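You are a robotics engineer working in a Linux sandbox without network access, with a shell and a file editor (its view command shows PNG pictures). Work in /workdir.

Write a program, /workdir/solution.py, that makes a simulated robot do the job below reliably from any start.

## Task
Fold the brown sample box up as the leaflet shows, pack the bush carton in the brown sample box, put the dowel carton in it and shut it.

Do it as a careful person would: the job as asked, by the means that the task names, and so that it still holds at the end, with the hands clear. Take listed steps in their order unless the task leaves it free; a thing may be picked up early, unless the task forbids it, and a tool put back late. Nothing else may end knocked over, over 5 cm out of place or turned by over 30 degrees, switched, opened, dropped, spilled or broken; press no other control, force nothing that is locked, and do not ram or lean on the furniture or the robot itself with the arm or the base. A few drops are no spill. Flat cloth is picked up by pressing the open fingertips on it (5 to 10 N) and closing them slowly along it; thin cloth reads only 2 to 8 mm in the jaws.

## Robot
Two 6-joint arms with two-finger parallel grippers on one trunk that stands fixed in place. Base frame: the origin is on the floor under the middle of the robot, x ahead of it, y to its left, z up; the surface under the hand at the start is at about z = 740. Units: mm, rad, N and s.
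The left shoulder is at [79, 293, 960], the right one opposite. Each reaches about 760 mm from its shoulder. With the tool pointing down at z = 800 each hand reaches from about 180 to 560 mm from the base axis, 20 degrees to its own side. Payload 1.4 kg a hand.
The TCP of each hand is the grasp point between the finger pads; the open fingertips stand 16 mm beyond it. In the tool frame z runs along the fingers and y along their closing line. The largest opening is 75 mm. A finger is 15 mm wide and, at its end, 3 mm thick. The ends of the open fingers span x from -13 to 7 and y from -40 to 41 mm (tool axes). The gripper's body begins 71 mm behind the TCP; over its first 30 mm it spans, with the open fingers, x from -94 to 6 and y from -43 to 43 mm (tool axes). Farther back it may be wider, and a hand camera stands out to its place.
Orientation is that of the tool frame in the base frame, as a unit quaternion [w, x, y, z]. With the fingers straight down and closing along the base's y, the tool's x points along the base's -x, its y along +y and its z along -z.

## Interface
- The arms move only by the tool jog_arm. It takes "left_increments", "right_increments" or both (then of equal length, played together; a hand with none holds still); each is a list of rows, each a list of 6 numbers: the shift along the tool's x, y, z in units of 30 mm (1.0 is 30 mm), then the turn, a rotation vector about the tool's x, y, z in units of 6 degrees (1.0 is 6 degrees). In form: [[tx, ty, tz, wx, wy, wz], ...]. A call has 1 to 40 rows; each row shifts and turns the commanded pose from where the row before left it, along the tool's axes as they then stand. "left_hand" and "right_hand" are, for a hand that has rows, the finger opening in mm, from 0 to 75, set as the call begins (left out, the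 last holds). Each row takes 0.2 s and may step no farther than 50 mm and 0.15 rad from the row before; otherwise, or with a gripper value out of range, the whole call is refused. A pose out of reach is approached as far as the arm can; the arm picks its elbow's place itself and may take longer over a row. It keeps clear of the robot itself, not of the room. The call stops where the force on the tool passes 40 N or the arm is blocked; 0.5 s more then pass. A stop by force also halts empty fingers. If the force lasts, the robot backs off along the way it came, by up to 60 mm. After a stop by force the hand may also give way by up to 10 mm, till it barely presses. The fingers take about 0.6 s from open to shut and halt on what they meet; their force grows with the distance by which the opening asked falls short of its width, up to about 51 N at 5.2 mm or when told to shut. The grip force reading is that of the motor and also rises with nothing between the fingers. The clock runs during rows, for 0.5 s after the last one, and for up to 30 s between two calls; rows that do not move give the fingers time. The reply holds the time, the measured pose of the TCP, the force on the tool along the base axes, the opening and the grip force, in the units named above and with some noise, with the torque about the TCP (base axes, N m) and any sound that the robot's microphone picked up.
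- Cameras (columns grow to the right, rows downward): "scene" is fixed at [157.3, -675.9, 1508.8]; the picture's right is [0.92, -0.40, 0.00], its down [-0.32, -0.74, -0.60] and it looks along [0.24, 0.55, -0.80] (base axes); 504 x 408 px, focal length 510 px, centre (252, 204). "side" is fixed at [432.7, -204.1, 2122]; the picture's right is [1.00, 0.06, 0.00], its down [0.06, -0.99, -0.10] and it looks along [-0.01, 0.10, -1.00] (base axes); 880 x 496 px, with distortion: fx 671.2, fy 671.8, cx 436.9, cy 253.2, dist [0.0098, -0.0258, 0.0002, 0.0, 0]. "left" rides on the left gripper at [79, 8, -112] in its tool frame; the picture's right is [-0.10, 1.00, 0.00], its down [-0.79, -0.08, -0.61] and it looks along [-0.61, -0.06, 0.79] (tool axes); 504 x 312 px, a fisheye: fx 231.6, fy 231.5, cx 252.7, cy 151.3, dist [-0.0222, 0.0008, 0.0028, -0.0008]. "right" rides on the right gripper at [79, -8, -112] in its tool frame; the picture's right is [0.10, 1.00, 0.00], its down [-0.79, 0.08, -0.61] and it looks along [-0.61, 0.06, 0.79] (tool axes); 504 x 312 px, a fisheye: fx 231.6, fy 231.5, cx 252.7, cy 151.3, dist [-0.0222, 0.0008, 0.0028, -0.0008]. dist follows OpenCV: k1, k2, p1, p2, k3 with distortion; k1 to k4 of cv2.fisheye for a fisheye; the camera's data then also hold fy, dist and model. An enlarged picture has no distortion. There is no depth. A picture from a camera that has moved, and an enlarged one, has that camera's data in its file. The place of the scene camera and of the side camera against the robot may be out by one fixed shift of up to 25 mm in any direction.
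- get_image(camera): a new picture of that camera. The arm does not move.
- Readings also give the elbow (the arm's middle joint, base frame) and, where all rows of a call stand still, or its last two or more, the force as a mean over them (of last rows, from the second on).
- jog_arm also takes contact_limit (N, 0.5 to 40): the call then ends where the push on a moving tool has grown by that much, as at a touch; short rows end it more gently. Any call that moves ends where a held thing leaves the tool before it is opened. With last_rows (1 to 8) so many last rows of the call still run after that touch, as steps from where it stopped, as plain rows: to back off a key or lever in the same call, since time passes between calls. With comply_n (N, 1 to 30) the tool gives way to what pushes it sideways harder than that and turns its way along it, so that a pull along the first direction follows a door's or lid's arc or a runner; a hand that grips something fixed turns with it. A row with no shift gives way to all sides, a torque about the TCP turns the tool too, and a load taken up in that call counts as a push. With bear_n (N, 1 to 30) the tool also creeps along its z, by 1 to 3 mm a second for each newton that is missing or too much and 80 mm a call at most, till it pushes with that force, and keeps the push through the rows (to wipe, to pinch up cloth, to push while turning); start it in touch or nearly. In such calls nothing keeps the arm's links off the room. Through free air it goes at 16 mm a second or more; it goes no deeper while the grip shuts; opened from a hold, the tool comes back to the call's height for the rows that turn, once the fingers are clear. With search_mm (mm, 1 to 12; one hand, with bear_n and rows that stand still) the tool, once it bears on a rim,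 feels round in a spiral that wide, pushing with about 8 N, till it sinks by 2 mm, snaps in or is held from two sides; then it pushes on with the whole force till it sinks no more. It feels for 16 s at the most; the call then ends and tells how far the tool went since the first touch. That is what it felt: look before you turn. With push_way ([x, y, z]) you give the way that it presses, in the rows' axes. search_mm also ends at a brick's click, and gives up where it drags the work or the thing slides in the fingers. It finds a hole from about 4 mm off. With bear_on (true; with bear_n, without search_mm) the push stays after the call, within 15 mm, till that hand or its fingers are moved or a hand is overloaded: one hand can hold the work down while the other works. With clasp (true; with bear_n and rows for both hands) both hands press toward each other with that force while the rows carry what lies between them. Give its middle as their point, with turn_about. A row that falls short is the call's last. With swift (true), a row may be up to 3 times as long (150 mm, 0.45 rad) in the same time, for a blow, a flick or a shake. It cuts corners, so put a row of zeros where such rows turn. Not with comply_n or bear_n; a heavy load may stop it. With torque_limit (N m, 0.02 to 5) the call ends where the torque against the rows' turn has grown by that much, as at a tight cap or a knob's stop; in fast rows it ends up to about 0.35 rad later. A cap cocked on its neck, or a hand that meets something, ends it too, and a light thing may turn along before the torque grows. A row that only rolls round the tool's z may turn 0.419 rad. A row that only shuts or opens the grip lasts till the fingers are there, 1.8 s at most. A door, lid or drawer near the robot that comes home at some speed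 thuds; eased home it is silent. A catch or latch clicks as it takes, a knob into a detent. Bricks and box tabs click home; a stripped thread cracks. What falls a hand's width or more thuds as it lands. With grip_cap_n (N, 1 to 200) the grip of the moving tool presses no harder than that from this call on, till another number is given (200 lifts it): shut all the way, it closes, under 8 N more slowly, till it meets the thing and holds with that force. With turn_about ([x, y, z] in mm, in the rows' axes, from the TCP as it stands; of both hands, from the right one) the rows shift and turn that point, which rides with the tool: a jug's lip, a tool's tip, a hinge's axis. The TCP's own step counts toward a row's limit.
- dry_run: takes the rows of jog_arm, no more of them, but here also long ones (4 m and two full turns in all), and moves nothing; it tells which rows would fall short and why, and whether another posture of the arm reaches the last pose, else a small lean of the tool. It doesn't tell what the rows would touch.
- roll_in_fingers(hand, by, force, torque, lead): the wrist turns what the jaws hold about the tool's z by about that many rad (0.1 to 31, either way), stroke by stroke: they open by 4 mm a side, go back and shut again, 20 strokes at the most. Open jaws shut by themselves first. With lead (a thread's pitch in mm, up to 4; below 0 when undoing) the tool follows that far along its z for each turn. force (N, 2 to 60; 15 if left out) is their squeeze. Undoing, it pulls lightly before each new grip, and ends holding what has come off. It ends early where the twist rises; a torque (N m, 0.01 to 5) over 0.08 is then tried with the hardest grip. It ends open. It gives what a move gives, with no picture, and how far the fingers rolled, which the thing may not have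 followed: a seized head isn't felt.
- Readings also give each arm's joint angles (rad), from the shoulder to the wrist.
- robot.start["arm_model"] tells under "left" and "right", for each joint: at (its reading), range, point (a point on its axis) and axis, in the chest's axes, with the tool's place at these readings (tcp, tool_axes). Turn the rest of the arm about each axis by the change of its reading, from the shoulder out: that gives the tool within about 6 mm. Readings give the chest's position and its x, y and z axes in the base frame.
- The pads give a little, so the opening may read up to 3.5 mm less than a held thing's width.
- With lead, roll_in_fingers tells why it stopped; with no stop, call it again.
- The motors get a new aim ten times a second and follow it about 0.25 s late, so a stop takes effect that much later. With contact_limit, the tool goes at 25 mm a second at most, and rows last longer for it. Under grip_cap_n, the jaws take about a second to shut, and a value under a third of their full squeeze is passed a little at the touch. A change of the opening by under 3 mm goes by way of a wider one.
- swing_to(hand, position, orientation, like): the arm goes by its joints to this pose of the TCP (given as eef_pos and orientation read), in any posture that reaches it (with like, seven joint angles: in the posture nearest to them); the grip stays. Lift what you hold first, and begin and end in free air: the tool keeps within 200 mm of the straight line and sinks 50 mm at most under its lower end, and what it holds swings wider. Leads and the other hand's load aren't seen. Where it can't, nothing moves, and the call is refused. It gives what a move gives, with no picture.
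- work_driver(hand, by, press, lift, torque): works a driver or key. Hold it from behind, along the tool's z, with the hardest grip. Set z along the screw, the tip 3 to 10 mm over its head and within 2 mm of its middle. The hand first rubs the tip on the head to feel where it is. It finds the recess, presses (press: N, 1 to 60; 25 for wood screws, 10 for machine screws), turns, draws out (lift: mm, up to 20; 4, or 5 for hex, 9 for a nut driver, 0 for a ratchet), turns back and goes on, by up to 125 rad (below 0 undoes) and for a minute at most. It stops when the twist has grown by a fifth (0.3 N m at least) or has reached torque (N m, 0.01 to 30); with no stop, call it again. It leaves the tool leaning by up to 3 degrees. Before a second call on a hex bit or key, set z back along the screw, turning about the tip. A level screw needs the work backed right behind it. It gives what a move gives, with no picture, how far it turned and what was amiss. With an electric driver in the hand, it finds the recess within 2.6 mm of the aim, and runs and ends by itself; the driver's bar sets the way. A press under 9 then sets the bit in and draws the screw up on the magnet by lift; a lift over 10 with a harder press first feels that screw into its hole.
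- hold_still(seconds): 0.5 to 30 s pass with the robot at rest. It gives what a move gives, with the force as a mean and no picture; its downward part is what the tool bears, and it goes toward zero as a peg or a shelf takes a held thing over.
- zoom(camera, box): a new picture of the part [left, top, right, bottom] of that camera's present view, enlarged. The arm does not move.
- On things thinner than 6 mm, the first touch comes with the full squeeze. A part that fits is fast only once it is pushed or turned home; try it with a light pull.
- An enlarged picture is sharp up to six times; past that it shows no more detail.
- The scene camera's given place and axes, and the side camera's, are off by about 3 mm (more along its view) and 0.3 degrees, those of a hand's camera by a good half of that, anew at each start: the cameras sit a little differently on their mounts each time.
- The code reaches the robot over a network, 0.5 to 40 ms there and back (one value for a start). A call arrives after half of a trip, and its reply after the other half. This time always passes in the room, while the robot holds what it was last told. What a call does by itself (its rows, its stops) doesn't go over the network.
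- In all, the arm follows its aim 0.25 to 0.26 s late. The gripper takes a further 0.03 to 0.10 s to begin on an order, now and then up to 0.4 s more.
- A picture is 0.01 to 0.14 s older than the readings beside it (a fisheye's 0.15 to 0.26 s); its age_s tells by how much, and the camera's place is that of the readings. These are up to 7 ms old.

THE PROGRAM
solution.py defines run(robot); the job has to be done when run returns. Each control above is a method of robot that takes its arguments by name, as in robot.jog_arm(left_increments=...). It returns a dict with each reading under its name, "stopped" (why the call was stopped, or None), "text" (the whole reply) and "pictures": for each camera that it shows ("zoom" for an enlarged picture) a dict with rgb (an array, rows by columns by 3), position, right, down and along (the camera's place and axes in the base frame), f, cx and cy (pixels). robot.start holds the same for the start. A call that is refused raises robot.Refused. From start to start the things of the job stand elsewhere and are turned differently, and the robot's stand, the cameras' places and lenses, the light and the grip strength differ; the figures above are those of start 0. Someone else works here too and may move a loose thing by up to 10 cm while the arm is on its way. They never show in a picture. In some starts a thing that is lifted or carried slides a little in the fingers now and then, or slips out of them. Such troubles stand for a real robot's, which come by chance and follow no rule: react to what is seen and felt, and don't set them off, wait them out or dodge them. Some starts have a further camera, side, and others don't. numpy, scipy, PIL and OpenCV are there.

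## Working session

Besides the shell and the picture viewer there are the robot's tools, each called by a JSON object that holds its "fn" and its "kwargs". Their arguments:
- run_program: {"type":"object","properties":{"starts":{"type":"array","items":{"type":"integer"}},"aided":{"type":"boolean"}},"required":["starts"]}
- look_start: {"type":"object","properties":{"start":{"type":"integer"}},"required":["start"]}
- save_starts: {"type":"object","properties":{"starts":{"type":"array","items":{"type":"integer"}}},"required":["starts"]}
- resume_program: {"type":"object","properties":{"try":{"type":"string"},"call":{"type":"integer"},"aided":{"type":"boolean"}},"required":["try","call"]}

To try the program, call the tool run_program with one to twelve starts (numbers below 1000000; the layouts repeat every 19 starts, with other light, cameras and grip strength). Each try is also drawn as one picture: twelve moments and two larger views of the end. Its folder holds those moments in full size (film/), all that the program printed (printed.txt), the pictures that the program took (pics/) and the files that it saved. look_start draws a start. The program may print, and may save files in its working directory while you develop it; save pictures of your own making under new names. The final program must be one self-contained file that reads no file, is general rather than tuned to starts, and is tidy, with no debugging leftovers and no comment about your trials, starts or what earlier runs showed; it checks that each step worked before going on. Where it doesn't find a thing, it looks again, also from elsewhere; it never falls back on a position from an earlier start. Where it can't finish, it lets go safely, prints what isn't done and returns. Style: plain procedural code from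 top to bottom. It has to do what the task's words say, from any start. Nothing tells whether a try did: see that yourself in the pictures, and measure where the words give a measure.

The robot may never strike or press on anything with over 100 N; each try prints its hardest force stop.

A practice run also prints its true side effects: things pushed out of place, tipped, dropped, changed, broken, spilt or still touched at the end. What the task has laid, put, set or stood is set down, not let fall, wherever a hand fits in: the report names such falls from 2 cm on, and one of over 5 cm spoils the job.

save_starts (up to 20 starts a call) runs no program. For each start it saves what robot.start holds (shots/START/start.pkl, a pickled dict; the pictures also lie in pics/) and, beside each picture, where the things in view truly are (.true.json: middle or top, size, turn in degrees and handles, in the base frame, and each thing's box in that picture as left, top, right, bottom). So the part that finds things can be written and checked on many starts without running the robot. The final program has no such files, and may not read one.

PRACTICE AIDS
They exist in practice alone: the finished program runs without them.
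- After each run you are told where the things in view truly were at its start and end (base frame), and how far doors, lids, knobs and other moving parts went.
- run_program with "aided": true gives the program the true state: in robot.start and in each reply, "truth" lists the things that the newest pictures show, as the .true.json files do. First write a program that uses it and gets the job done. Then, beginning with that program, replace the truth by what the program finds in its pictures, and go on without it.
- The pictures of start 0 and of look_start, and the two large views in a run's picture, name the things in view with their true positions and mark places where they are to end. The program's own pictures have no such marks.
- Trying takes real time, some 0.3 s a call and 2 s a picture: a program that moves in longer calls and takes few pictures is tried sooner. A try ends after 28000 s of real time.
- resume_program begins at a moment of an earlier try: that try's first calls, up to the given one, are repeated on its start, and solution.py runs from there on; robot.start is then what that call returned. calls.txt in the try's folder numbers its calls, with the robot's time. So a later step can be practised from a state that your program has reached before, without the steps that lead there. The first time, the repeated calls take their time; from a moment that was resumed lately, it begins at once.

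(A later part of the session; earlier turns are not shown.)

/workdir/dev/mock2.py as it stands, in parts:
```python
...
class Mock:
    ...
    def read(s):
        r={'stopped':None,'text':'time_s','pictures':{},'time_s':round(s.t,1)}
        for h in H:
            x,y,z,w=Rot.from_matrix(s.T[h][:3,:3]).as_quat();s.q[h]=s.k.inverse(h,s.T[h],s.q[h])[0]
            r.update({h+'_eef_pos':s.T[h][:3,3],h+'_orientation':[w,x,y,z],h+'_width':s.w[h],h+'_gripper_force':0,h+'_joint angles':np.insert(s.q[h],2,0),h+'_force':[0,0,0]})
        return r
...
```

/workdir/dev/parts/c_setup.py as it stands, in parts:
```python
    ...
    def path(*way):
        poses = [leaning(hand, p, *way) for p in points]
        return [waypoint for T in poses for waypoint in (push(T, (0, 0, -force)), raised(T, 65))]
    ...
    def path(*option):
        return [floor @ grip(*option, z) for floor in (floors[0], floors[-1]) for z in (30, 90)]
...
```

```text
truly, at the end (base frame, mm): brown sample box middle [377.0, -8.0, 741.0], turned 177.0 degrees; bush carton middle [409.0, -8.0, 751.0], turned 87.0 degrees; brown sample box inside top [377.0, -10.0, 743.0], turned 177.0 degrees; dowel carton middle [341.0, -2.0, 751.0], turned -93.0 degrees; brown sample box right front ear middle [318.0, 68.0, 769.0], turned to 89.6 degrees (shut 90.0, open 0.0); brown sample box wall top middle [380.0, 65.0, 797.0], turned to 78.1 degrees (shut 90.0, open 0.0); brown sample box front wall middle [381.0, 69.0, 769.0], turned to 89.6 degrees (shut 90.0, open 0.0); brown sample box inner wall middle [380.0, 61.0, 771.0], turned to 101.0 degrees (shut 90.0, open 0.0); brown sample box lid flap middle [380.0, 58.0, 767.0], turned to 87.3 degrees (shut 90.0, open 0.0); brown sample box left front ear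 middle [443.0, 62.0, 769.0], turned to 89.6 degrees (shut 90.0, open 0.0); brown sample box right side middle [285.0, -3.0, 769.0], turned to 89.5 degrees (shut 90.0, open 0.0); brown sample box right back ear middle [311.0, -78.0, 769.0], turned to 89.6 degrees (shut 90.0, open 0.0); brown sample box right lid wing middle [290.0, -7.0, 772.0], turned to 90.0 degrees (shut 90.0, open 0.0); brown sample box back wall middle [373.0, -85.0, 769.0], turned to 89.7 degrees (shut 90.0, open 0.0); brown sample box lid middle [376.0, -13.0, 793.0], turned to 92.9 degrees (shut 90.0, open 0.0); brown sample box left back ear middle [435.0, -85.0, 769.0], turned to 89.9 degrees (shut 90.0, open 0.0)
truly, parts that move: brown sample box front wall turns from 90 (shut) to 0 (open) degrees: -0 at the start, -2.1 to 91.5 on the way, 89.6 at the end; brown sample box wall top turns from 90 (shut) to 0 (open) degrees: -0 at the start, -1.4 to 79.4 on the way, 78.1 at the end; brown sample box left side turns from 90 (shut) to 0 (open) degrees: -0 at the start, -0 to 141.9 on the way, 89.6 at the end; brown sample box left front ear turns from 90 (shut) to 0 (open) degrees: -0 at the start, -11.8 to 137.4 on the way, 89.6 at the end; brown sample box inner wall turns from 90 (shut) to 0 (open) degrees: -0 at the start, -0 to 124.3 on the way, 101 at the end; brown sample box back wall turns from 90 (shut) to 0 (open) degrees: -0 at the start, -1.7 to 90.5 on the way, 89.7 at the end; brown sample box right side turns from 90 (shut) to 0 (open) degrees: -0 at the start, -0 to 140.2 on the way, 89.5 at the end; brown sample box right front ear turns from 90 (shut) to 0 (open) degrees: -0 at the start, -8.2 to 136 on the way, 89.6 at the end
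The box is folded, packed and shut.

start 132: the program ran to its end; ended at 1252 s after 703 calls; force stops 0; side effects: none; picture: runs/099_start132/film.png
truly, at the start (base frame, mm): brown sample box middle [310.0, -222.0, 741.0], turned 174.0 degrees; bush carton middle [609.0, 148.0, 748.0], turned -31.0 degrees; brown sample box inside top [310.0, -224.0, 743.0], turned 174.0 degrees; dowel carton middle [449.0, 108.0, 748.0], turned 160.0 degrees; brown sample box front wall middle [320.0, -119.0, 741.0], turned to -0.0 degrees (shut 90.0, open 0.0); brown sample box wall top middle [323.0, -88.0, 741.0], turned to -0.0 degrees (shut 90.0, open 0.0); brown sample box right front ear middle [202.0, -109.0, 741.0], turned to -0.0 degrees (shut 90.0, open 0.0); brown sample box right side middle [192.0, -211.0, 741.0], turned to -0.0 degrees (shut 90.0, open 0.0); brown sample box inner wall middle [326.0, -58.0, 741.0], turned to -0.0 degrees (shut 90.0, open 0.0); brown sample box left front ear middle [439.0, -132.0, 741.0], turned to -0.0 degrees (shut 90.0, open 0.0); brown sample box left side middle [429.0, -234.0, 741.0], turned to -0.0 degrees (shut 90.0, open 0.0); brown sample box back wall middle [300.0, -326.0, 741.0], turned to -0.0 degrees (shut 90.0, open 0.0); brown sample box right back ear middle [182.0, -313.0, 741.0], turned to 0.0 degrees (shut 90.0, open 0.0); brown sample box left back ear middle [419.0, -336.0, 741.0], turned to 0.0 degrees (shut 90.0, open 0.0); brown sample box lid middle [291.0, -425.0, 741.0], turned to 0.0 degrees (shut 90.0, open 0.0); brown sample box right lid wing middle [183.0, -418.0, 741.0], turned to 0.0 degrees (shut 90.0, open 0.0)
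truly, at the end (base frame, mm): brown sample box middle [375.0, -19.0, 741.0], turned 177.0 degrees; bush carton middle [411.0, -16.0, 751.0], turned -93.0 degrees; brown sample box inside top [375.0, -20.0, 743.0], turned 177.0 degrees; dowel carton middle [341.0, -14.0, 751.0], turned 87.0 degrees; brown sample box wall top middle [379.0, 55.0, 797.0], turned to 78.6 degrees (shut 90.0, open 0.0); brown sample box front wall middle [379.0, 58.0, 769.0], turned to 89.6 degrees (shut 90.0, open 0.0); brown sample box inner wall middle [379.0, 51.0, 771.0], turned to 100.5 degrees (shut 90.0, open 0.0); brown sample box lid flap middle [379.0, 47.0, 767.0], turned to 87.2 degrees (shut 90.0, open 0.0); brown sample box left front ear middle [441.0, 51.0, 769.0], turned to 89.6 degrees (shut 90.0, open 0.0); brown sample box right back ear middle [309.0, -89.0, 769.0], turned to 89.6 degrees (shut 90.0, open 0.0); brown sample box back wall middle [371.0, -95.0, 769.0], turned to 89.7 degrees (shut 90.0, open 0.0); brown sample box right side middle [283.0, -14.0, 769.0], turned to 89.5 degrees (shut 90.0, open 0.0); brown sample box right lid wing middle [288.0, -17.0, 772.0], turned to 91.2 degrees (shut 90.0, open 0.0); brown sample box lid middle [375.0, -24.0, 793.0], turned to 93.0 degrees (shut 90.0, open 0.0); brown sample box left back ear middle [433.0, -95.0, 769.0], turned to 90.5 degrees (shut 90.0, open 0.0); brown sample box left lid wing middle [462.0, -26.0, 772.0], turned to 88.1 degrees (shut 90.0, open 0.0)
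truly, parts that move: brown sample box front wall turns from 90 (shut) to 0 (open) degrees: -0 at the start, -1.2 to 90.7 on the way, 89.6 at the end; brown sample box wall top turns from 90 (shut) to 0 (open) degrees: -0 at the start, -0.6 to 81 on the way, 78.6 at the end; brown sample box right front ear turns from 90 (shut) to 0 (open) degrees: -0 at the start, -14.3 to 137.4 on the way, 89.6 at the end; brown sample box right side turns from 90 (shut) to 0 (open) degrees: -0 at the start, -0 to 143 on the way, 89.5 at the end; brown sample box inner wall turns from 90 (shut) to 0 (open) degrees: -0 at the start, -0 to 125 on the way, 100.5 at the end; brown sample box left front ear turns from 90 (shut) to 0 (open) degrees: -0 at the start, -13.5 to 136.6 on the way, 89.6 at the end; brown sample box left side turns from 90 (shut) to 0 (open) degrees: -0 at the start, -0 to 142.7 on the way, 89.6 at the end; brown sample box back wall turns from 90 (shut) to 0 (open) degrees: -0 at the start, -1.7 to 90.5 on the way, 89.7 at the end
The box is folded, packed and shut.

start 133: the program ran to its end; ended at 1217 s after 699 calls; force stops 0; side effects: none; picture: runs/099_start133/film.png
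truly, at the start (base frame, mm): brown sample box middle [389.0, -144.0, 741.0], turned -175.0 degrees; bush carton middle [468.0, 199.0, 748.0], turned 18.0 degrees; brown sample box inside top [389.0, -146.0, 743.0], turned -175.0 degrees; dowel carton middle [366.0, 298.0, 748.0], turned -1.0 degrees; brown sample box inner wall middle [376.0, 21.0, 741.0], turned to -0.0 degrees (shut 90.0, open 0.0); brown sample box right front ear middle [262.0, -52.0, 741.0], turned to -0.0 degrees (shut 90.0, open 0.0); brown sample box right side middle [270.0, -154.0, 741.0], turned to -0.0 degrees (shut 90.0, open 0.0); brown sample box wall top middle [378.0, -10.0, 741.0], turned to -0.0 degrees (shut 90.0, open 0.0); brown sample box front wall middle [381.0, -40.0, 741.0], turned to -0.0 degrees (shut 90.0, open 0.0); brown sample box right back ear middle [279.0, -256.0, 741.0], turned to 0.0 degrees (shut 90.0, open 0.0); brown sample box left front ear middle [499.0, -32.0, 741.0], turned to -0.0 degrees (shut 90.0, open 0.0); brown sample box back wall middle [398.0, -248.0, 741.0], turned to -0.0 degrees (shut 90.0, open 0.0); brown sample box left side middle [508.0, -135.0, 741.0], turned to -0.0 degrees (shut 90.0, open 0.0); brown sample box right lid wing middle [298.0, -359.0, 741.0], turned to 0.0 degrees (shut 90.0, open 0.0); brown sample box left back ear middle [516.0, -237.0, 741.0], turned to 0.0 degrees (shut 90.0, open 0.0); brown sample box lid middle [406.0, -347.0, 741.0], turned to 0.0 degrees (shut 90.0, open 0.0)
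truly, at the end (base frame, mm): brown sample box middle [375.0, -15.0, 741.0], turned 177.0 degrees; bush carton middle [409.0, -17.0, 751.0], turned -93.0 degrees; brown sample box inside top [375.0, -17.0, 743.0], turned 177.0 degrees; dowel carton middle [340.0, -11.0, 751.0], turned -93.0 degrees; brown sample box right front ear middle [317.0, 61.0, 769.0], turned to 89.6 degrees (shut 90.0, open 0.0); brown sample box wall top middle [379.0, 58.0, 797.0], turned to 79.2 degrees (shut 90.0, open 0.0); brown sample box front wall middle [379.0, 61.0, 769.0], turned to 89.6 degrees (shut 90.0, open 0.0); brown sample box inner wall middle [379.0, 54.0, 771.0], turned to 99.9 degrees (shut 90.0, open 0.0); brown sample box lid flap middle [379.0, 51.0, 767.0], turned to 87.4 degrees (shut 90.0, open 0.0); brown sample box left front ear middle [441.0, 55.0, 769.0], turned to 89.6 degrees (shut 90.0, open 0.0); brown sample box right back ear middle [309.0, -86.0, 769.0], turned to 89.6 degrees (shut 90.0, open 0.0); brown sample box back wall middle [372.0, -92.0, 769.0], turned to 89.9 degrees (shut 90.0, open 0.0); brown sample box right side middle [284.0, -11.0, 769.0], turned to 89.5 degrees (shut 90.0, open 0.0); brown sample box right lid wing middle [288.0, -14.0, 772.0], turned to 89.6 degrees (shut 90.0, open 0.0); brown sample box lid middle [375.0, -20.0, 793.0], turned to 92.7 degrees (shut 90.0, open 0.0); brown sample box left back ear middle [434.0, -92.0, 769.0], turned to 89.8 degrees (shut 90.0, open 0.0)
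truly, parts that move: brown sample box inner wall turns from 90 (shut) to 0 (open) degrees: -0 at the start, -0 to 124.9 on the way, 99.9 at the end; brown sample box right front ear turns from 90 (shut) to 0 (open) degrees: -0 at the start, -5.8 to 136.3 on the way, 89.6 at the end; brown sample box right side turns from 90 (shut) to 0 (open) degrees: -0 at the start, -0 to 138.6 on the way, 89.5 at the end; brown sample box wall top turns from 90 (shut) to 0 (open) degrees: -0 at the start, -0.8 to 81.4 on the way, 79.2 at the end; brown sample box front wall turns from 90 (shut) to 0 (open) degrees: -0 at the start, -1 to 92.5 on the way, 89.6 at the end; brown sample box right back ear turns from 90 (shut) to 0 (open) degrees: 0 at the start, -5.9 to 152.2 on the way, 89.6 at the end; brown sample box left front ear turns from 90 (shut) to 0 (open) degrees: -0 at the start, -12.2 to 138.9 on the way, 89.6 at the end; brown sample box back wall turns from 90 (shut) to 0 (open) degrees: -0 at the start, -1.4 to 90.5 on the way, 89.9 at the end
The box is folded, packed and shut.

start 134: the program ran to its end; ended at 1615 s after 938 calls; force stops 1, the hardest at 40 N; side effects: none; picture: runs/099_start134/film.png
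truly, at the start (base frame, mm): brown sample box middle [443.0, -338.0, 741.0], turned 164.0 degrees; bush carton middle [623.0, 146.0, 748.0], turned -106.0 degrees; brown sample box inside top [443.0, -340.0, 743.0], turned 164.0 degrees; dowel carton middle [435.0, 76.0, 748.0], turned -172.0 degrees; brown sample box right side middle [329.0, -305.0, 741.0], turned to -0.0 degrees (shut 90.0, open 0.0); brown sample box right back ear middle [300.0, -403.0, 741.0], turned to 0.0 degrees (shut 90.0, open 0.0); brown sample box right front ear middle [357.0, -206.0, 741.0], turned to -0.0 degrees (shut 90.0, open 0.0); brown sample box back wall middle [414.0, -438.0, 741.0], turned to -0.0 degrees (shut 90.0, open 0.0); brown sample box front wall middle [472.0, -238.0, 741.0], turned to -0.0 degrees (shut 90.0, open 0.0); brown sample box wall top middle [481.0, -208.0, 741.0], turned to -0.0 degrees (shut 90.0, open 0.0); brown sample box inner wall middle [489.0, -179.0, 741.0], turned to -0.0 degrees (shut 90.0, open 0.0); brown sample box left side middle [558.0, -371.0, 741.0], turned to -0.0 degrees (shut 90.0, open 0.0); brown sample box right lid wing middle [282.0, -506.0, 741.0], turned to 0.0 degrees (shut 90.0, open 0.0); brown sample box lid middle [387.0, -533.0, 741.0], turned to 0.0 degrees (shut 90.0, open 0.0); brown sample box left back ear middle [529.0, -470.0, 741.0], turned to 0.0 degrees (shut 90.0, open 0.0); brown sample box left front ear middle [586.0, -272.0, 741.0], turned to -0.0 degrees (shut 90.0, open 0.0)
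truly, at the end (base frame, mm): brown sample box middle [376.0, -12.0, 741.0], turned 177.0 degrees; bush carton middle [412.0, -11.0, 751.0], turned 87.0 degrees; brown sample box inside top [376.0, -14.0, 743.0], turned 177.0 degrees; dowel carton middle [342.0, -7.0, 751.0], turned 87.0 degrees; brown sample box right front ear middle [318.0, 65.0, 769.0], turned to 89.6 degrees (shut 90.0, open 0.0); brown sample box wall top middle [381.0, 61.0, 797.0], turned to 78.3 degrees (shut 90.0, open 0.0); brown sample box front wall middle [381.0, 64.0, 769.0], turned to 89.6 degrees (shut 90.0, open 0.0); brown sample box inner wall middle [380.0, 57.0, 771.0], turned to 100.8 degrees (shut 90.0, open 0.0); brown sample box lid flap middle [380.0, 53.0, 770.0], turned to 86.2 degrees (shut 90.0, open 0.0); brown sample box left front ear middle [443.0, 57.0, 769.0], turned to 89.6 degrees (shut 90.0, open 0.0); brown sample box right back ear middle [310.0, -82.0, 769.0], turned to 89.5 degrees (shut 90.0, open 0.0); brown sample box right side middle [285.0, -7.0, 769.0], turned to 89.5 degrees (shut 90.0, open 0.0); brown sample box back wall middle [372.0, -90.0, 769.0], turned to 87.8 degrees (shut 90.0, open 0.0); brown sample box right lid wing middle [289.0, -12.0, 774.0], turned to 90.1 degrees (shut 90.0, open 0.0); brown sample box lid middle [376.0, -19.0, 795.0], turned to 93.7 degrees (shut 90.0, open 0.0); brown sample box left back ear middle [434.0, -89.0, 769.0], turned to 89.8 degrees (shut 90.0, open 0.0)
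truly, parts that move: brown sample box right side turns from 90 (shut) to 0 (open) degrees: -0 at the start, -0 to 140.7 on the way, 89.5 at the end; brown sample box right back ear turns from 90 (shut) to 0 (open) degrees: 0 at the start, -9.5 to 151.6 on the way, 89.5 at the end; brown sample box right front ear turns from 90 (shut) to 0 (open) degrees: -0 at the start, -9.3 to 137.8 on the way, 89.6 at the end; brown sample box back wall turns from 90 (shut) to 0 (open) degrees: -0 at the start, -1.5 to 90.5 on the way, 87.8 at the end; brown sample box front wall turns from 90 (shut) to 0 (open) degrees: -0 at the start, -2.5 to 90.6 on the way, 89.6 at the end; brown sample box wall top turns from 90 (shut) to 0 (open) degrees: -0 at the start, -4.6 to 81.1 on the way, 78.3 at the end; brown sample box inner wall turns from 90 (shut) to 0 (open) degrees: -0 at the start, -0 to 124.8 on the way, 100.8 at the end; brown sample box left side turns from 90 (shut) to 0 (open) degrees: -0 at the start, -0 to 140.9 on the way, 89.6 at the end
lift: stopped in row 2 (right hand): the force on the tool passed its limit at 40 N (the readings are from after the stop); the commanded pose is now the measured one
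The box is folded, packed and shut.

start 135: the program ran to its end; ended at 1314 s after 733 calls; force stops 2, the hardest at 40 N; side effects: none; picture: runs/099_start135/film.png
truly, at the start (base frame, mm): brown sample box middle [294.0, -165.0, 741.0], turned -157.0 degrees; bush carton middle [613.0, 251.0, 748.0], turned -139.0 degrees; brown sample box inside top [294.0, -167.0, 743.0], turned -157.0 degrees; dowel carton middle [513.0, 175.0, 748.0], turned 87.0 degrees; brown sample box front wall middle [253.0, -69.0, 741.0], turned to -0.0 degrees (shut 90.0, open 0.0); brown sample box wall top middle [241.0, -40.0, 741.0], turned to -0.0 degrees (shut 90.0, open 0.0); brown sample box inner wall middle [230.0, -12.0, 741.0], turned to -0.0 degrees (shut 90.0, open 0.0); brown sample box right front ear middle [144.0, -116.0, 741.0], turned to -0.0 degrees (shut 90.0, open 0.0); brown sample box left front ear middle [364.0, -25.0, 741.0], turned to -0.0 degrees (shut 90.0, open 0.0); brown sample box right side middle [184.0, -211.0, 741.0], turned to -0.0 degrees (shut 90.0, open 0.0); brown sample box left side middle [404.0, -119.0, 741.0], turned to -0.0 degrees (shut 90.0, open 0.0); brown sample box back wall middle [334.0, -261.0, 741.0], turned to -0.0 degrees (shut 90.0, open 0.0); brown sample box right back ear middle [223.0, -306.0, 741.0], turned to 0.0 degrees (shut 90.0, open 0.0); brown sample box left back ear middle [443.0, -214.0, 741.0], turned to 0.0 degrees (shut 90.0, open 0.0); brown sample box lid middle [372.0, -353.0, 741.0], turned to 0.0 degrees (shut 90.0, open 0.0); brown sample box right lid wing middle [274.0, -397.0, 741.0], turned to 0.0 degrees (shut 90.0, open 0.0)
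truly, at the end (base frame, mm): brown sample box middle [374.0, -6.0, 741.0], turned 177.0 degrees; bush carton middle [408.0, -8.0, 751.0], turned 87.0 degrees; brown sample box inside top [374.0, -8.0, 743.0], turned 177.0 degrees; dowel carton middle [339.0, 0.0, 751.0], turned -93.0 degrees; brown sample box wall top middle [378.0, 67.0, 797.0], turned to 79.0 degrees (shut 90.0, open 0.0); brown sample box front wall middle [378.0, 70.0, 769.0], turned to 89.6 degrees (shut 90.0, open 0.0); brown sample box inner wall middle [378.0, 63.0, 771.0], turned to 100.1 degrees (shut 90.0, open 0.0); brown sample box lid flap middle [378.0, 60.0, 767.0], turned to 87.3 degrees (shut 90.0, open 0.0); brown sample box left front ear middle [440.0, 63.0, 769.0], turned to 89.6 degrees (shut 90.0, open 0.0); brown sample box right side middle [282.0, -1.0, 769.0], turned to 89.5 degrees (shut 90.0, open 0.0); brown sample box right lid wing middle [288.0, -4.0, 772.0], turned to 92.4 degrees (shut 90.0, open 0.0); brown sample box right back ear middle [307.0, -76.0, 769.0], turned to 89.6 degrees (shut 90.0, open 0.0); brown sample box back wall middle [369.0, -83.0, 769.0], turned to 89.8 degrees (shut 90.0, open 0.0); brown sample box lid middle [374.0, -12.0, 793.0], turned to 92.8 degrees (shut 90.0, open 0.0); brown sample box left lid wing middle [461.0, -14.0, 772.0], turned to 88.2 degrees (shut 90.0, open 0.0); brown sample box left side middle [465.0, -12.0, 769.0], turned to 89.6 degrees (shut 90.0, open 0.0)
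truly, parts that move: brown sample box front wall turns from 90 (shut) to 0 (open) degrees: -0 at the start, -0.2 to 90.7 on the way, 89.6 at the end; brown sample box wall top turns from 90 (shut) to 0 (open) degrees: -0 at the start, -0.6 to 80.2 on the way, 79 at the end; brown sample box inner wall turns from 90 (shut) to 0 (open) degrees: -0 at the start, -0.1 to 125.4 on the way, 100.1 at the end; brown sample box right front ear turns from 90 (shut) to 0 (open) degrees: -0 at the start, -7.3 to 138.9 on the way, 89.6 at the end; brown sample box left front ear turns from 90 (shut) to 0 (open) degrees: -0 at the start, -14.1 to 136.7 on the way, 89.6 at the end; brown sample box right side turns from 90 (shut) to 0 (open) degrees: -0 at the start, -0 to 139.7 on the way, 89.5 at the end; brown sample box left side turns from 90 (shut) to 0 (open) degrees: -0 at the start, -0 to 142.9 on the way, 89.6 at the end; brown sample box back wall turns from 90 (shut) to 0 (open) degrees: -0 at the start, -1.4 to 90.5 on the way, 89.8 at the end
lift: stopped in row 1 (right hand): the force on the tool passed its limit at 40 N (the readings are from after the stop); the commanded pose is now the measured one
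lift: stopped in row 1 (right hand): the force on the tool passed its limit at 40 N (the readings are from after the stop); the commanded pose is now the measured one
The box is folded, packed and shut.

start 136: the program ran to its end; ended at 1266 s after 730 calls; force stops 0; side effects: none; picture: runs/099_start136/film.png
truly, at the start (base frame, mm): brown sample box middle [352.0, -135.0, 741.0], turned 167.0 degrees; bush carton middle [612.0, 173.0, 748.0], turned -75.0 degrees; brown sample box inside top [351.0, -136.0, 743.0], turned 167.0 degrees; dowel carton middle [439.0, 100.0, 748.0], turned -34.0 degrees; brown sample box back wall middle [329.0, -237.0, 741.0], turned to -0.0 degrees (shut 90.0, open 0.0); brown sample box left side middle [468.0, -161.0, 741.0], turned to -0.0 degrees (shut 90.0, open 0.0); brown sample box left back ear middle [445.0, -261.0, 741.0], turned to 0.0 degrees (shut 90.0, open 0.0); brown sample box right side middle [235.0, -109.0, 741.0], turned to -0.0 degrees (shut 90.0, open 0.0); brown sample box front wall middle [374.0, -33.0, 741.0], turned to -0.0 degrees (shut 90.0, open 0.0); brown sample box right back ear middle [213.0, -209.0, 741.0], turned to 0.0 degrees (shut 90.0, open 0.0); brown sample box lid middle [307.0, -333.0, 741.0], turned to 0.0 degrees (shut 90.0, open 0.0); brown sample box wall top middle [381.0, -3.0, 741.0], turned to -0.0 degrees (shut 90.0, open 0.0); brown sample box left front ear middle [490.0, -61.0, 741.0], turned to -0.0 degrees (shut 90.0, open 0.0); brown sample box right front ear middle [258.0, -9.0, 741.0], turned to -0.0 degrees (shut 90.0, open 0.0); brown sample box left lid wing middle [411.0, -360.0, 741.0], turned to 0.0 degrees (shut 90.0, open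 0.0); brown sample box inner wall middle [388.0, 27.0, 741.0], turned to -0.0 degrees (shut 90.0, open 0.0)
truly, at the end (base frame, mm): brown sample box middle [374.0, -14.0, 741.0], turned 177.0 degrees; bush carton middle [406.0, -15.0, 751.0], turned -93.0 degrees; brown sample box inside top [374.0, -15.0, 743.0], turned 177.0 degrees; dowel carton middle [341.0, -10.0, 751.0], turned -93.0 degrees; brown sample box right front ear middle [316.0, 63.0, 769.0], turned to 89.6 degrees (shut 90.0, open 0.0); brown sample box wall top middle [378.0, 60.0, 797.0], turned to 77.3 degrees (shut 90.0, open 0.0); brown sample box front wall middle [378.0, 63.0, 769.0], turned to 89.6 degrees (shut 90.0, open 0.0); brown sample box inner wall middle [378.0, 56.0, 771.0], turned to 101.7 degrees (shut 90.0, open 0.0); brown sample box lid flap middle [378.0, 52.0, 767.0], turned to 87.2 degrees (shut 90.0, open 0.0); brown sample box left front ear middle [440.0, 56.0, 769.0], turned to 89.6 degrees (shut 90.0, open 0.0); brown sample box right back ear middle [308.0, -84.0, 769.0], turned to 89.6 degrees (shut 90.0, open 0.0); brown sample box back wall middle [370.0, -90.0, 769.0], turned to 89.7 degrees (shut 90.0, open 0.0); brown sample box right side middle [282.0, -9.0, 769.0], turned to 89.5 degrees (shut 90.0, open 0.0); brown sample box right lid wing middle [287.0, -12.0, 772.0], turned to 90.5 degrees (shut 90.0, open 0.0); brown sample box lid middle [374.0, -19.0, 793.0], turned to 92.9 degrees (shut 90.0, open 0.0); brown sample box left back ear middle [432.0, -90.0, 769.0], turned to 89.8 degrees (shut 90.0, open 0.0)
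truly, parts that move: brown sample box back wall turns from 90 (shut) to 0 (open) degrees: -0 at the start, -1.4 to 90.5 on the way, 89.7 at the end; brown sample box left side turns from 90 (shut) to 0 (open) degrees: -0 at the start, -0 to 142.3 on the way, 89.6 at the end; brown sample box left back ear turns from 90 (shut) to 0 (open) degrees: 0 at the start, -12.9 to 151.9 on the way, 89.8 at the end; brown sample box right side turns from 90 (shut) to 0 (open) degrees: -0 at the start, -0 to 141.7 on the way, 89.5 at the end; brown sample box front wall turns from 90 (shut) to 0 (open) degrees: -0 at the start, -0.5 to 90.6 on the way, 89.6 at the end; brown sample box right back ear turns from 90 (shut) to 0 (open) degrees: 0 at the start, -11.5 to 152 on the way, 89.6 at the end; brown sample box lid turns from 90 (shut) to 0 (open) degrees: 0 at the start, -3.2 to 92.9 on the way, 92.9 at the end; brown sample box wall top turns from 90 (shut) to 0 (open) degrees: -0 at the start, -0.4 to 79.4 on the way, 77.3 at the end
The box is folded, packed and shut.

start 137: the program ran to its end; ended at 1332 s after 748 calls; force stops 0; side effects: none; picture: runs/099_start137/film.png
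truly, at the start (base frame, mm): brown sample box middle [424.0, -219.0, 741.0], turned -177.0 degrees; bush carton middle [618.0, 111.0, 748.0], turned 9.0 degrees; brown sample box inside top [424.0, -221.0, 743.0], turned -177.0 degrees; dowel carton middle [452.0, 284.0, 748.0], turned -49.0 degrees; brown sample box right front ear middle [301.0, -122.0, 741.0], turned to -0.0 degrees (shut 90.0, open 0.0); brown sample box right side middle [305.0, -225.0, 741.0], turned to -0.0 degrees (shut 90.0, open 0.0); brown sample box front wall middle [419.0, -115.0, 741.0], turned to -0.0 degrees (shut 90.0, open 0.0); brown sample box wall top middle [418.0, -84.0, 741.0], turned to -0.0 degrees (shut 90.0, open 0.0); brown sample box inner wall middle [417.0, -54.0, 741.0], turned to -0.0 degrees (shut 90.0, open 0.0); brown sample box right back ear middle [310.0, -327.0, 741.0], turned to 0.0 degrees (shut 90.0, open 0.0); brown sample box back wall middle [429.0, -324.0, 741.0], turned to -0.0 degrees (shut 90.0, open 0.0); brown sample box left front ear middle [538.0, -112.0, 741.0], turned to -0.0 degrees (shut 90.0, open 0.0); brown sample box left side middle [543.0, -214.0, 741.0], turned to -0.0 degrees (shut 90.0, open 0.0); brown sample box right lid wing middle [325.0, -431.0, 741.0], turned to 0.0 degrees (shut 90.0, open 0.0); brown sample box lid middle [433.0, -423.0, 741.0], turned to 0.0 degrees (shut 90.0, open 0.0); brown sample box left back ear middle [548.0, -317.0, 741.0], turned to 0.0 degrees (shut 90.0, open 0.0)
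truly, at the end (base frame, mm): brown sample box middle [372.0, -15.0, 741.0], turned 177.0 degrees; bush carton middle [407.0, -13.0, 751.0], turned -93.0 degrees; brown sample box inside top [372.0, -16.0, 743.0], turned 177.0 degrees; dowel carton middle [338.0, -10.0, 751.0], turned -93.0 degrees; brown sample box right front ear middle [313.0, 62.0, 769.0], turned to 89.6 degrees (shut 90.0, open 0.0); brown sample box wall top middle [376.0, 59.0, 797.0], turned to 78.8 degrees (shut 90.0, open 0.0); brown sample box front wall middle [376.0, 62.0, 769.0], turned to 89.6 degrees (shut 90.0, open 0.0); brown sample box inner wall middle [376.0, 55.0, 771.0], turned to 100.3 degrees (shut 90.0, open 0.0); brown sample box lid flap middle [375.0, 51.0, 767.0], turned to 87.2 degrees (shut 90.0, open 0.0); brown sample box left front ear middle [438.0, 56.0, 769.0], turned to 89.6 degrees (shut 90.0, open 0.0); brown sample box right back ear middle [306.0, -85.0, 769.0], turned to 89.6 degrees (shut 90.0, open 0.0); brown sample box back wall middle [369.0, -91.0, 769.0], turned to 89.6 degrees (shut 90.0, open 0.0); brown sample box right side middle [281.0, -10.0, 769.0], turned to 89.5 degrees (shut 90.0, open 0.0); brown sample box right lid wing middle [285.0, -13.0, 772.0], turned to 90.0 degrees (shut 90.0, open 0.0); brown sample box lid middle [372.0, -20.0, 793.0], turned to 92.9 degrees (shut 90.0, open 0.0); brown sample box left back ear middle [431.0, -91.0, 769.0], turned to 89.6 degrees (shut 90.0, open 0.0)
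truly, parts that move: brown sample box right front ear turns from 90 (shut) to 0 (open) degrees: -0 at the start, -14 to 137.3 on the way, 89.6 at the end; brown sample box right side turns from 90 (shut) to 0 (open) degrees: -0 at the start, -0 to 142.9 on the way, 89.5 at the end; brown sample box front wall turns from 90 (shut) to 0 (open) degrees: -0 at the start, -0.8 to 90.7 on the way, 89.6 at the end; brown sample box wall top turns from 90 (shut) to 0 (open) degrees: -0 at the start, -0.9 to 81.4 on the way, 78.8 at the end; brown sample box inner wall turns from 90 (shut) to 0 (open) degrees: -0 at the start, -0 to 125.4 on the way, 100.3 at the end; brown sample box right back ear turns from 90 (shut) to 0 (open) degrees: 0 at the start, -14.2 to 150.7 on the way, 89.6 at the end; brown sample box back wall turns from 90 (shut) to 0 (open) degrees: -0 at the start, -1.9 to 90.5 on the way, 89.6 at the end; brown sample box left front ear turns from 90 (shut) to 0 (open) degrees: -0 at the start, -13.2 to 137.8 on the way, 89.6 at the end
The box is folded, packed and shut.
```

View /workdir/runs/099_start134/film.png

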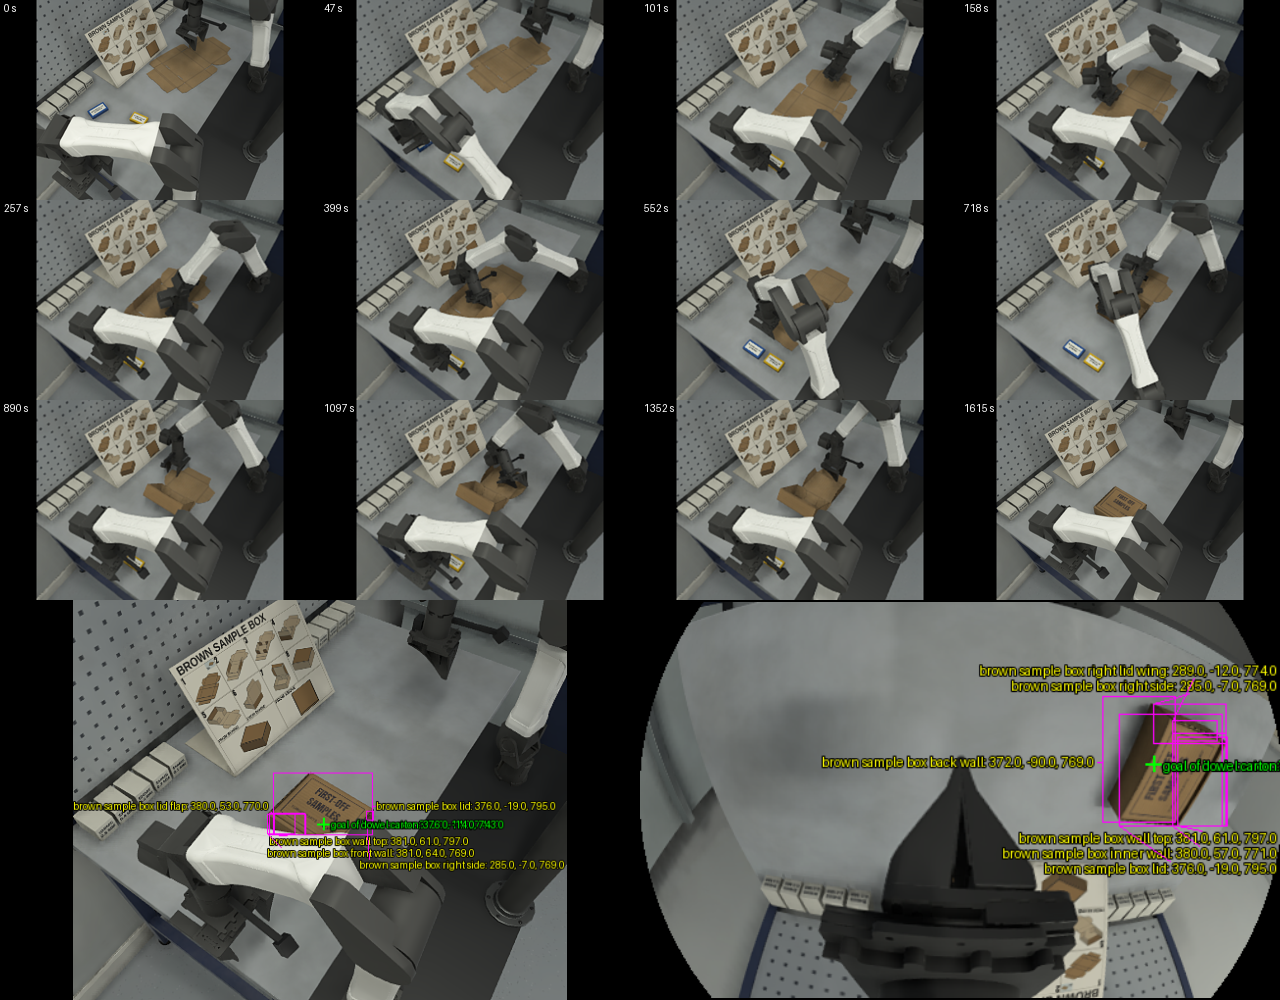

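```bash
cd /workdir; ls runs/099_start134 runs/099_start134/film; cat dev/m.py; ls runs/099_start134/pics | wc -l; ls runs/099_start134/pics | tail -30 | tr '\n' ' '; python3 -c "
from PIL import Image;print(Image.open('runs/099_start134/film.png').size)"
```

```text
runs/099_start134:
calls.txt
film
film.png
pics
printed.txt
solution.py

runs/099_start134/film:
00_0s.png
01_47s.png
02_101s.png
03_158s.png
04_257s.png
05_399s.png
06_552s.png
07_718s.png
08_890s.png
09_1097s.png
10_1352s.png
11_1615s.png
import sys,cv2,numpy as np
# usage: m.py out ncols scale files...
out=sys.argv[1];n=int(sys.argv[2]);sc=float(sys.argv[3])
ims=[]
for f in sys.argv[4:]:
    im=cv2.imread(f)
    if sc!=1: im=cv2.resize(im,None,fx=sc,fy=sc,interpolation=cv2.INTER_CUBIC if sc>1 else cv2.INTER_AREA)
    cv2.putText(im,f.split('/')[-1][:-4],(3,13),0,0.45,(0,0,255),1)
    ims.append(im)
H=max(i.shape[0] for i in ims);W=max(i.shape[1] for i in ims)
ims=[cv2.copyMakeBorder(i,0,H-i.shape[0],0,W-i.shape[1],0) for i in ims]
while len(ims)%n: ims.append(np.zeros_like(ims[0]))
cv2.imwrite(out,np.vstack([np.hstack(ims[k:k+n]) for k in range(0,len(ims),n)]))
208
863_right.json 863_right.png 883_right.json 883_right.png 899_right.json 899_right.png 915_right.json 915_right.png 925_right.json 925_right.png 928_left.json 928_left.png 939_left.json 939_left.png 942_left.json 942_left.png 948_left.json 948_left.png 954_left.json 954_left.png 957_left.json 957_left.png 963_left.json 963_left.png 969_left.json 969_left.png 972_left.json 972_left.png 978_left.json 978_left.png (1280, 1000)
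```

```bash
cd /workdir; python3 - <<'E'
import glob,cv2,numpy as np,re,os
ims=[]
for s in [142,169,143,148,128,130,132,133,134,135,136,137]:
    fs=sorted(glob.glob(f'runs/099_start{s}/pics/*.png'),key=lambda f:int(os.path.basename(f).split('_')[0]))
    im=cv2.imread(fs[-1])[:,60:444].copy();cv2.putText(im,f'{s} {os.path.basename(fs[-1])[:-4]}',(3,16),0,0.55,(0,0,255),2);ims.append(im)
cv2.imwrite('/tmp/ends.png',np.vstack([np.hstack(ims[k:k+4]) for k in (0,4,8)]))
E
awk '$3=="s" && $4=="get_image"{printf "%s:%d ", $1,$2}' runs/099_start134/calls.txt; echo; grep -c . runs/099_start134/calls.txt
```

```text
2:2 3:2 5:4 6:4 8:5 9:5 11:8 12:8 15:14 25:28 28:30 31:32 40:46 50:62 60:81 69:103 71:106 72:106 74:108 75:109 77:111 78:111 80:115 81:115 83:118 84:118 86:121 87:121 90:131 103:149 120:173 138:198 149:221 160:243 163:247 179:268 194:288 210:312 220:334 229:350 232:354 242:376 261:406 271:422 274:425 288:464 302:496 305:504 321:527 339:551 356:575 372:597 375:601 388:639 402:672 438:762 441:766 458:808 468:847 472:853 482:875 485:883 497:899 511:918 528:942 546:968 556:999 567:1023 570:1027 585:1045 600:1074 619:1100 639:1127 657:1153 674:1178 693:1204 703:1219 706:1223 725:1250 743:1275 753:1297 771:1325 781:1340 784:1344 800:1366 820:1396 836:1420 851:1442 861:1462 864:1468 874:1505 877:1508 883:1518 889:1524 892:1531 898:1540 904:1548 907:1553 913:1568 936:1611 
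938
```

View /tmp/ends.png

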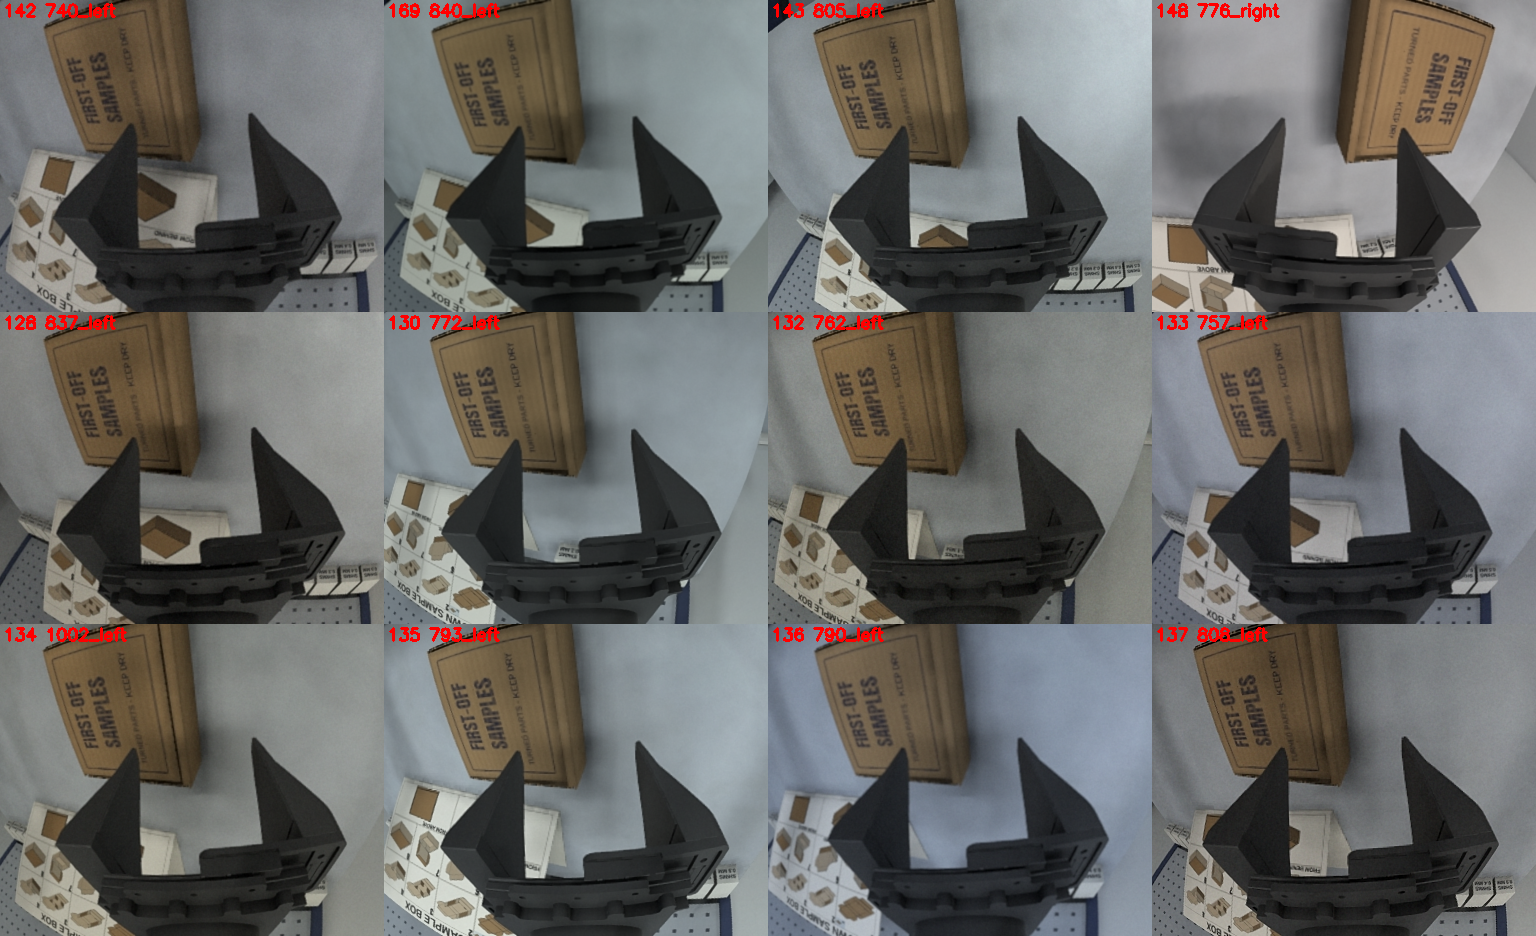

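```bash
cd /workdir; cmp solution.py dev/keep/solution_099.py && echo same; python3 -m pyflakes solution.py 2>&1 | head -3; grep -n "open(\|import \|truth\|pickle\|print(" solution.py; python3 - <<'E'
import ast,re
s=open('/workdir/solution.py').read();t=ast.parse(s)
names=[n.name for n in t.body if isinstance(n,ast.FunctionDef)]+[x.id for n in t.body if isinstance(n,ast.Assign) for x in n.targets if isinstance(x,ast.Name)]
print('unused:',[n for n in names if len(re.findall(r'\b'+n+r'\b',s))<2])
E
```

```text
same
python3.13: No module named pyflakes
8:import re
9:from itertools import accumulate, product
10:from types import SimpleNamespace
12:import cv2
13:import numpy as np
14:from scipy.optimize import least_squares
15:from scipy.spatial.transform import Rotation
749:                print(f'could not draw back: {trouble}')
759:        print(f'{action.__name__}: {trouble}')
1745:            print('Not done:', '; '.join(words for _, words in STEPS[number:]))
1748:        print('The box is folded, packed and shut.')
unused: []
```

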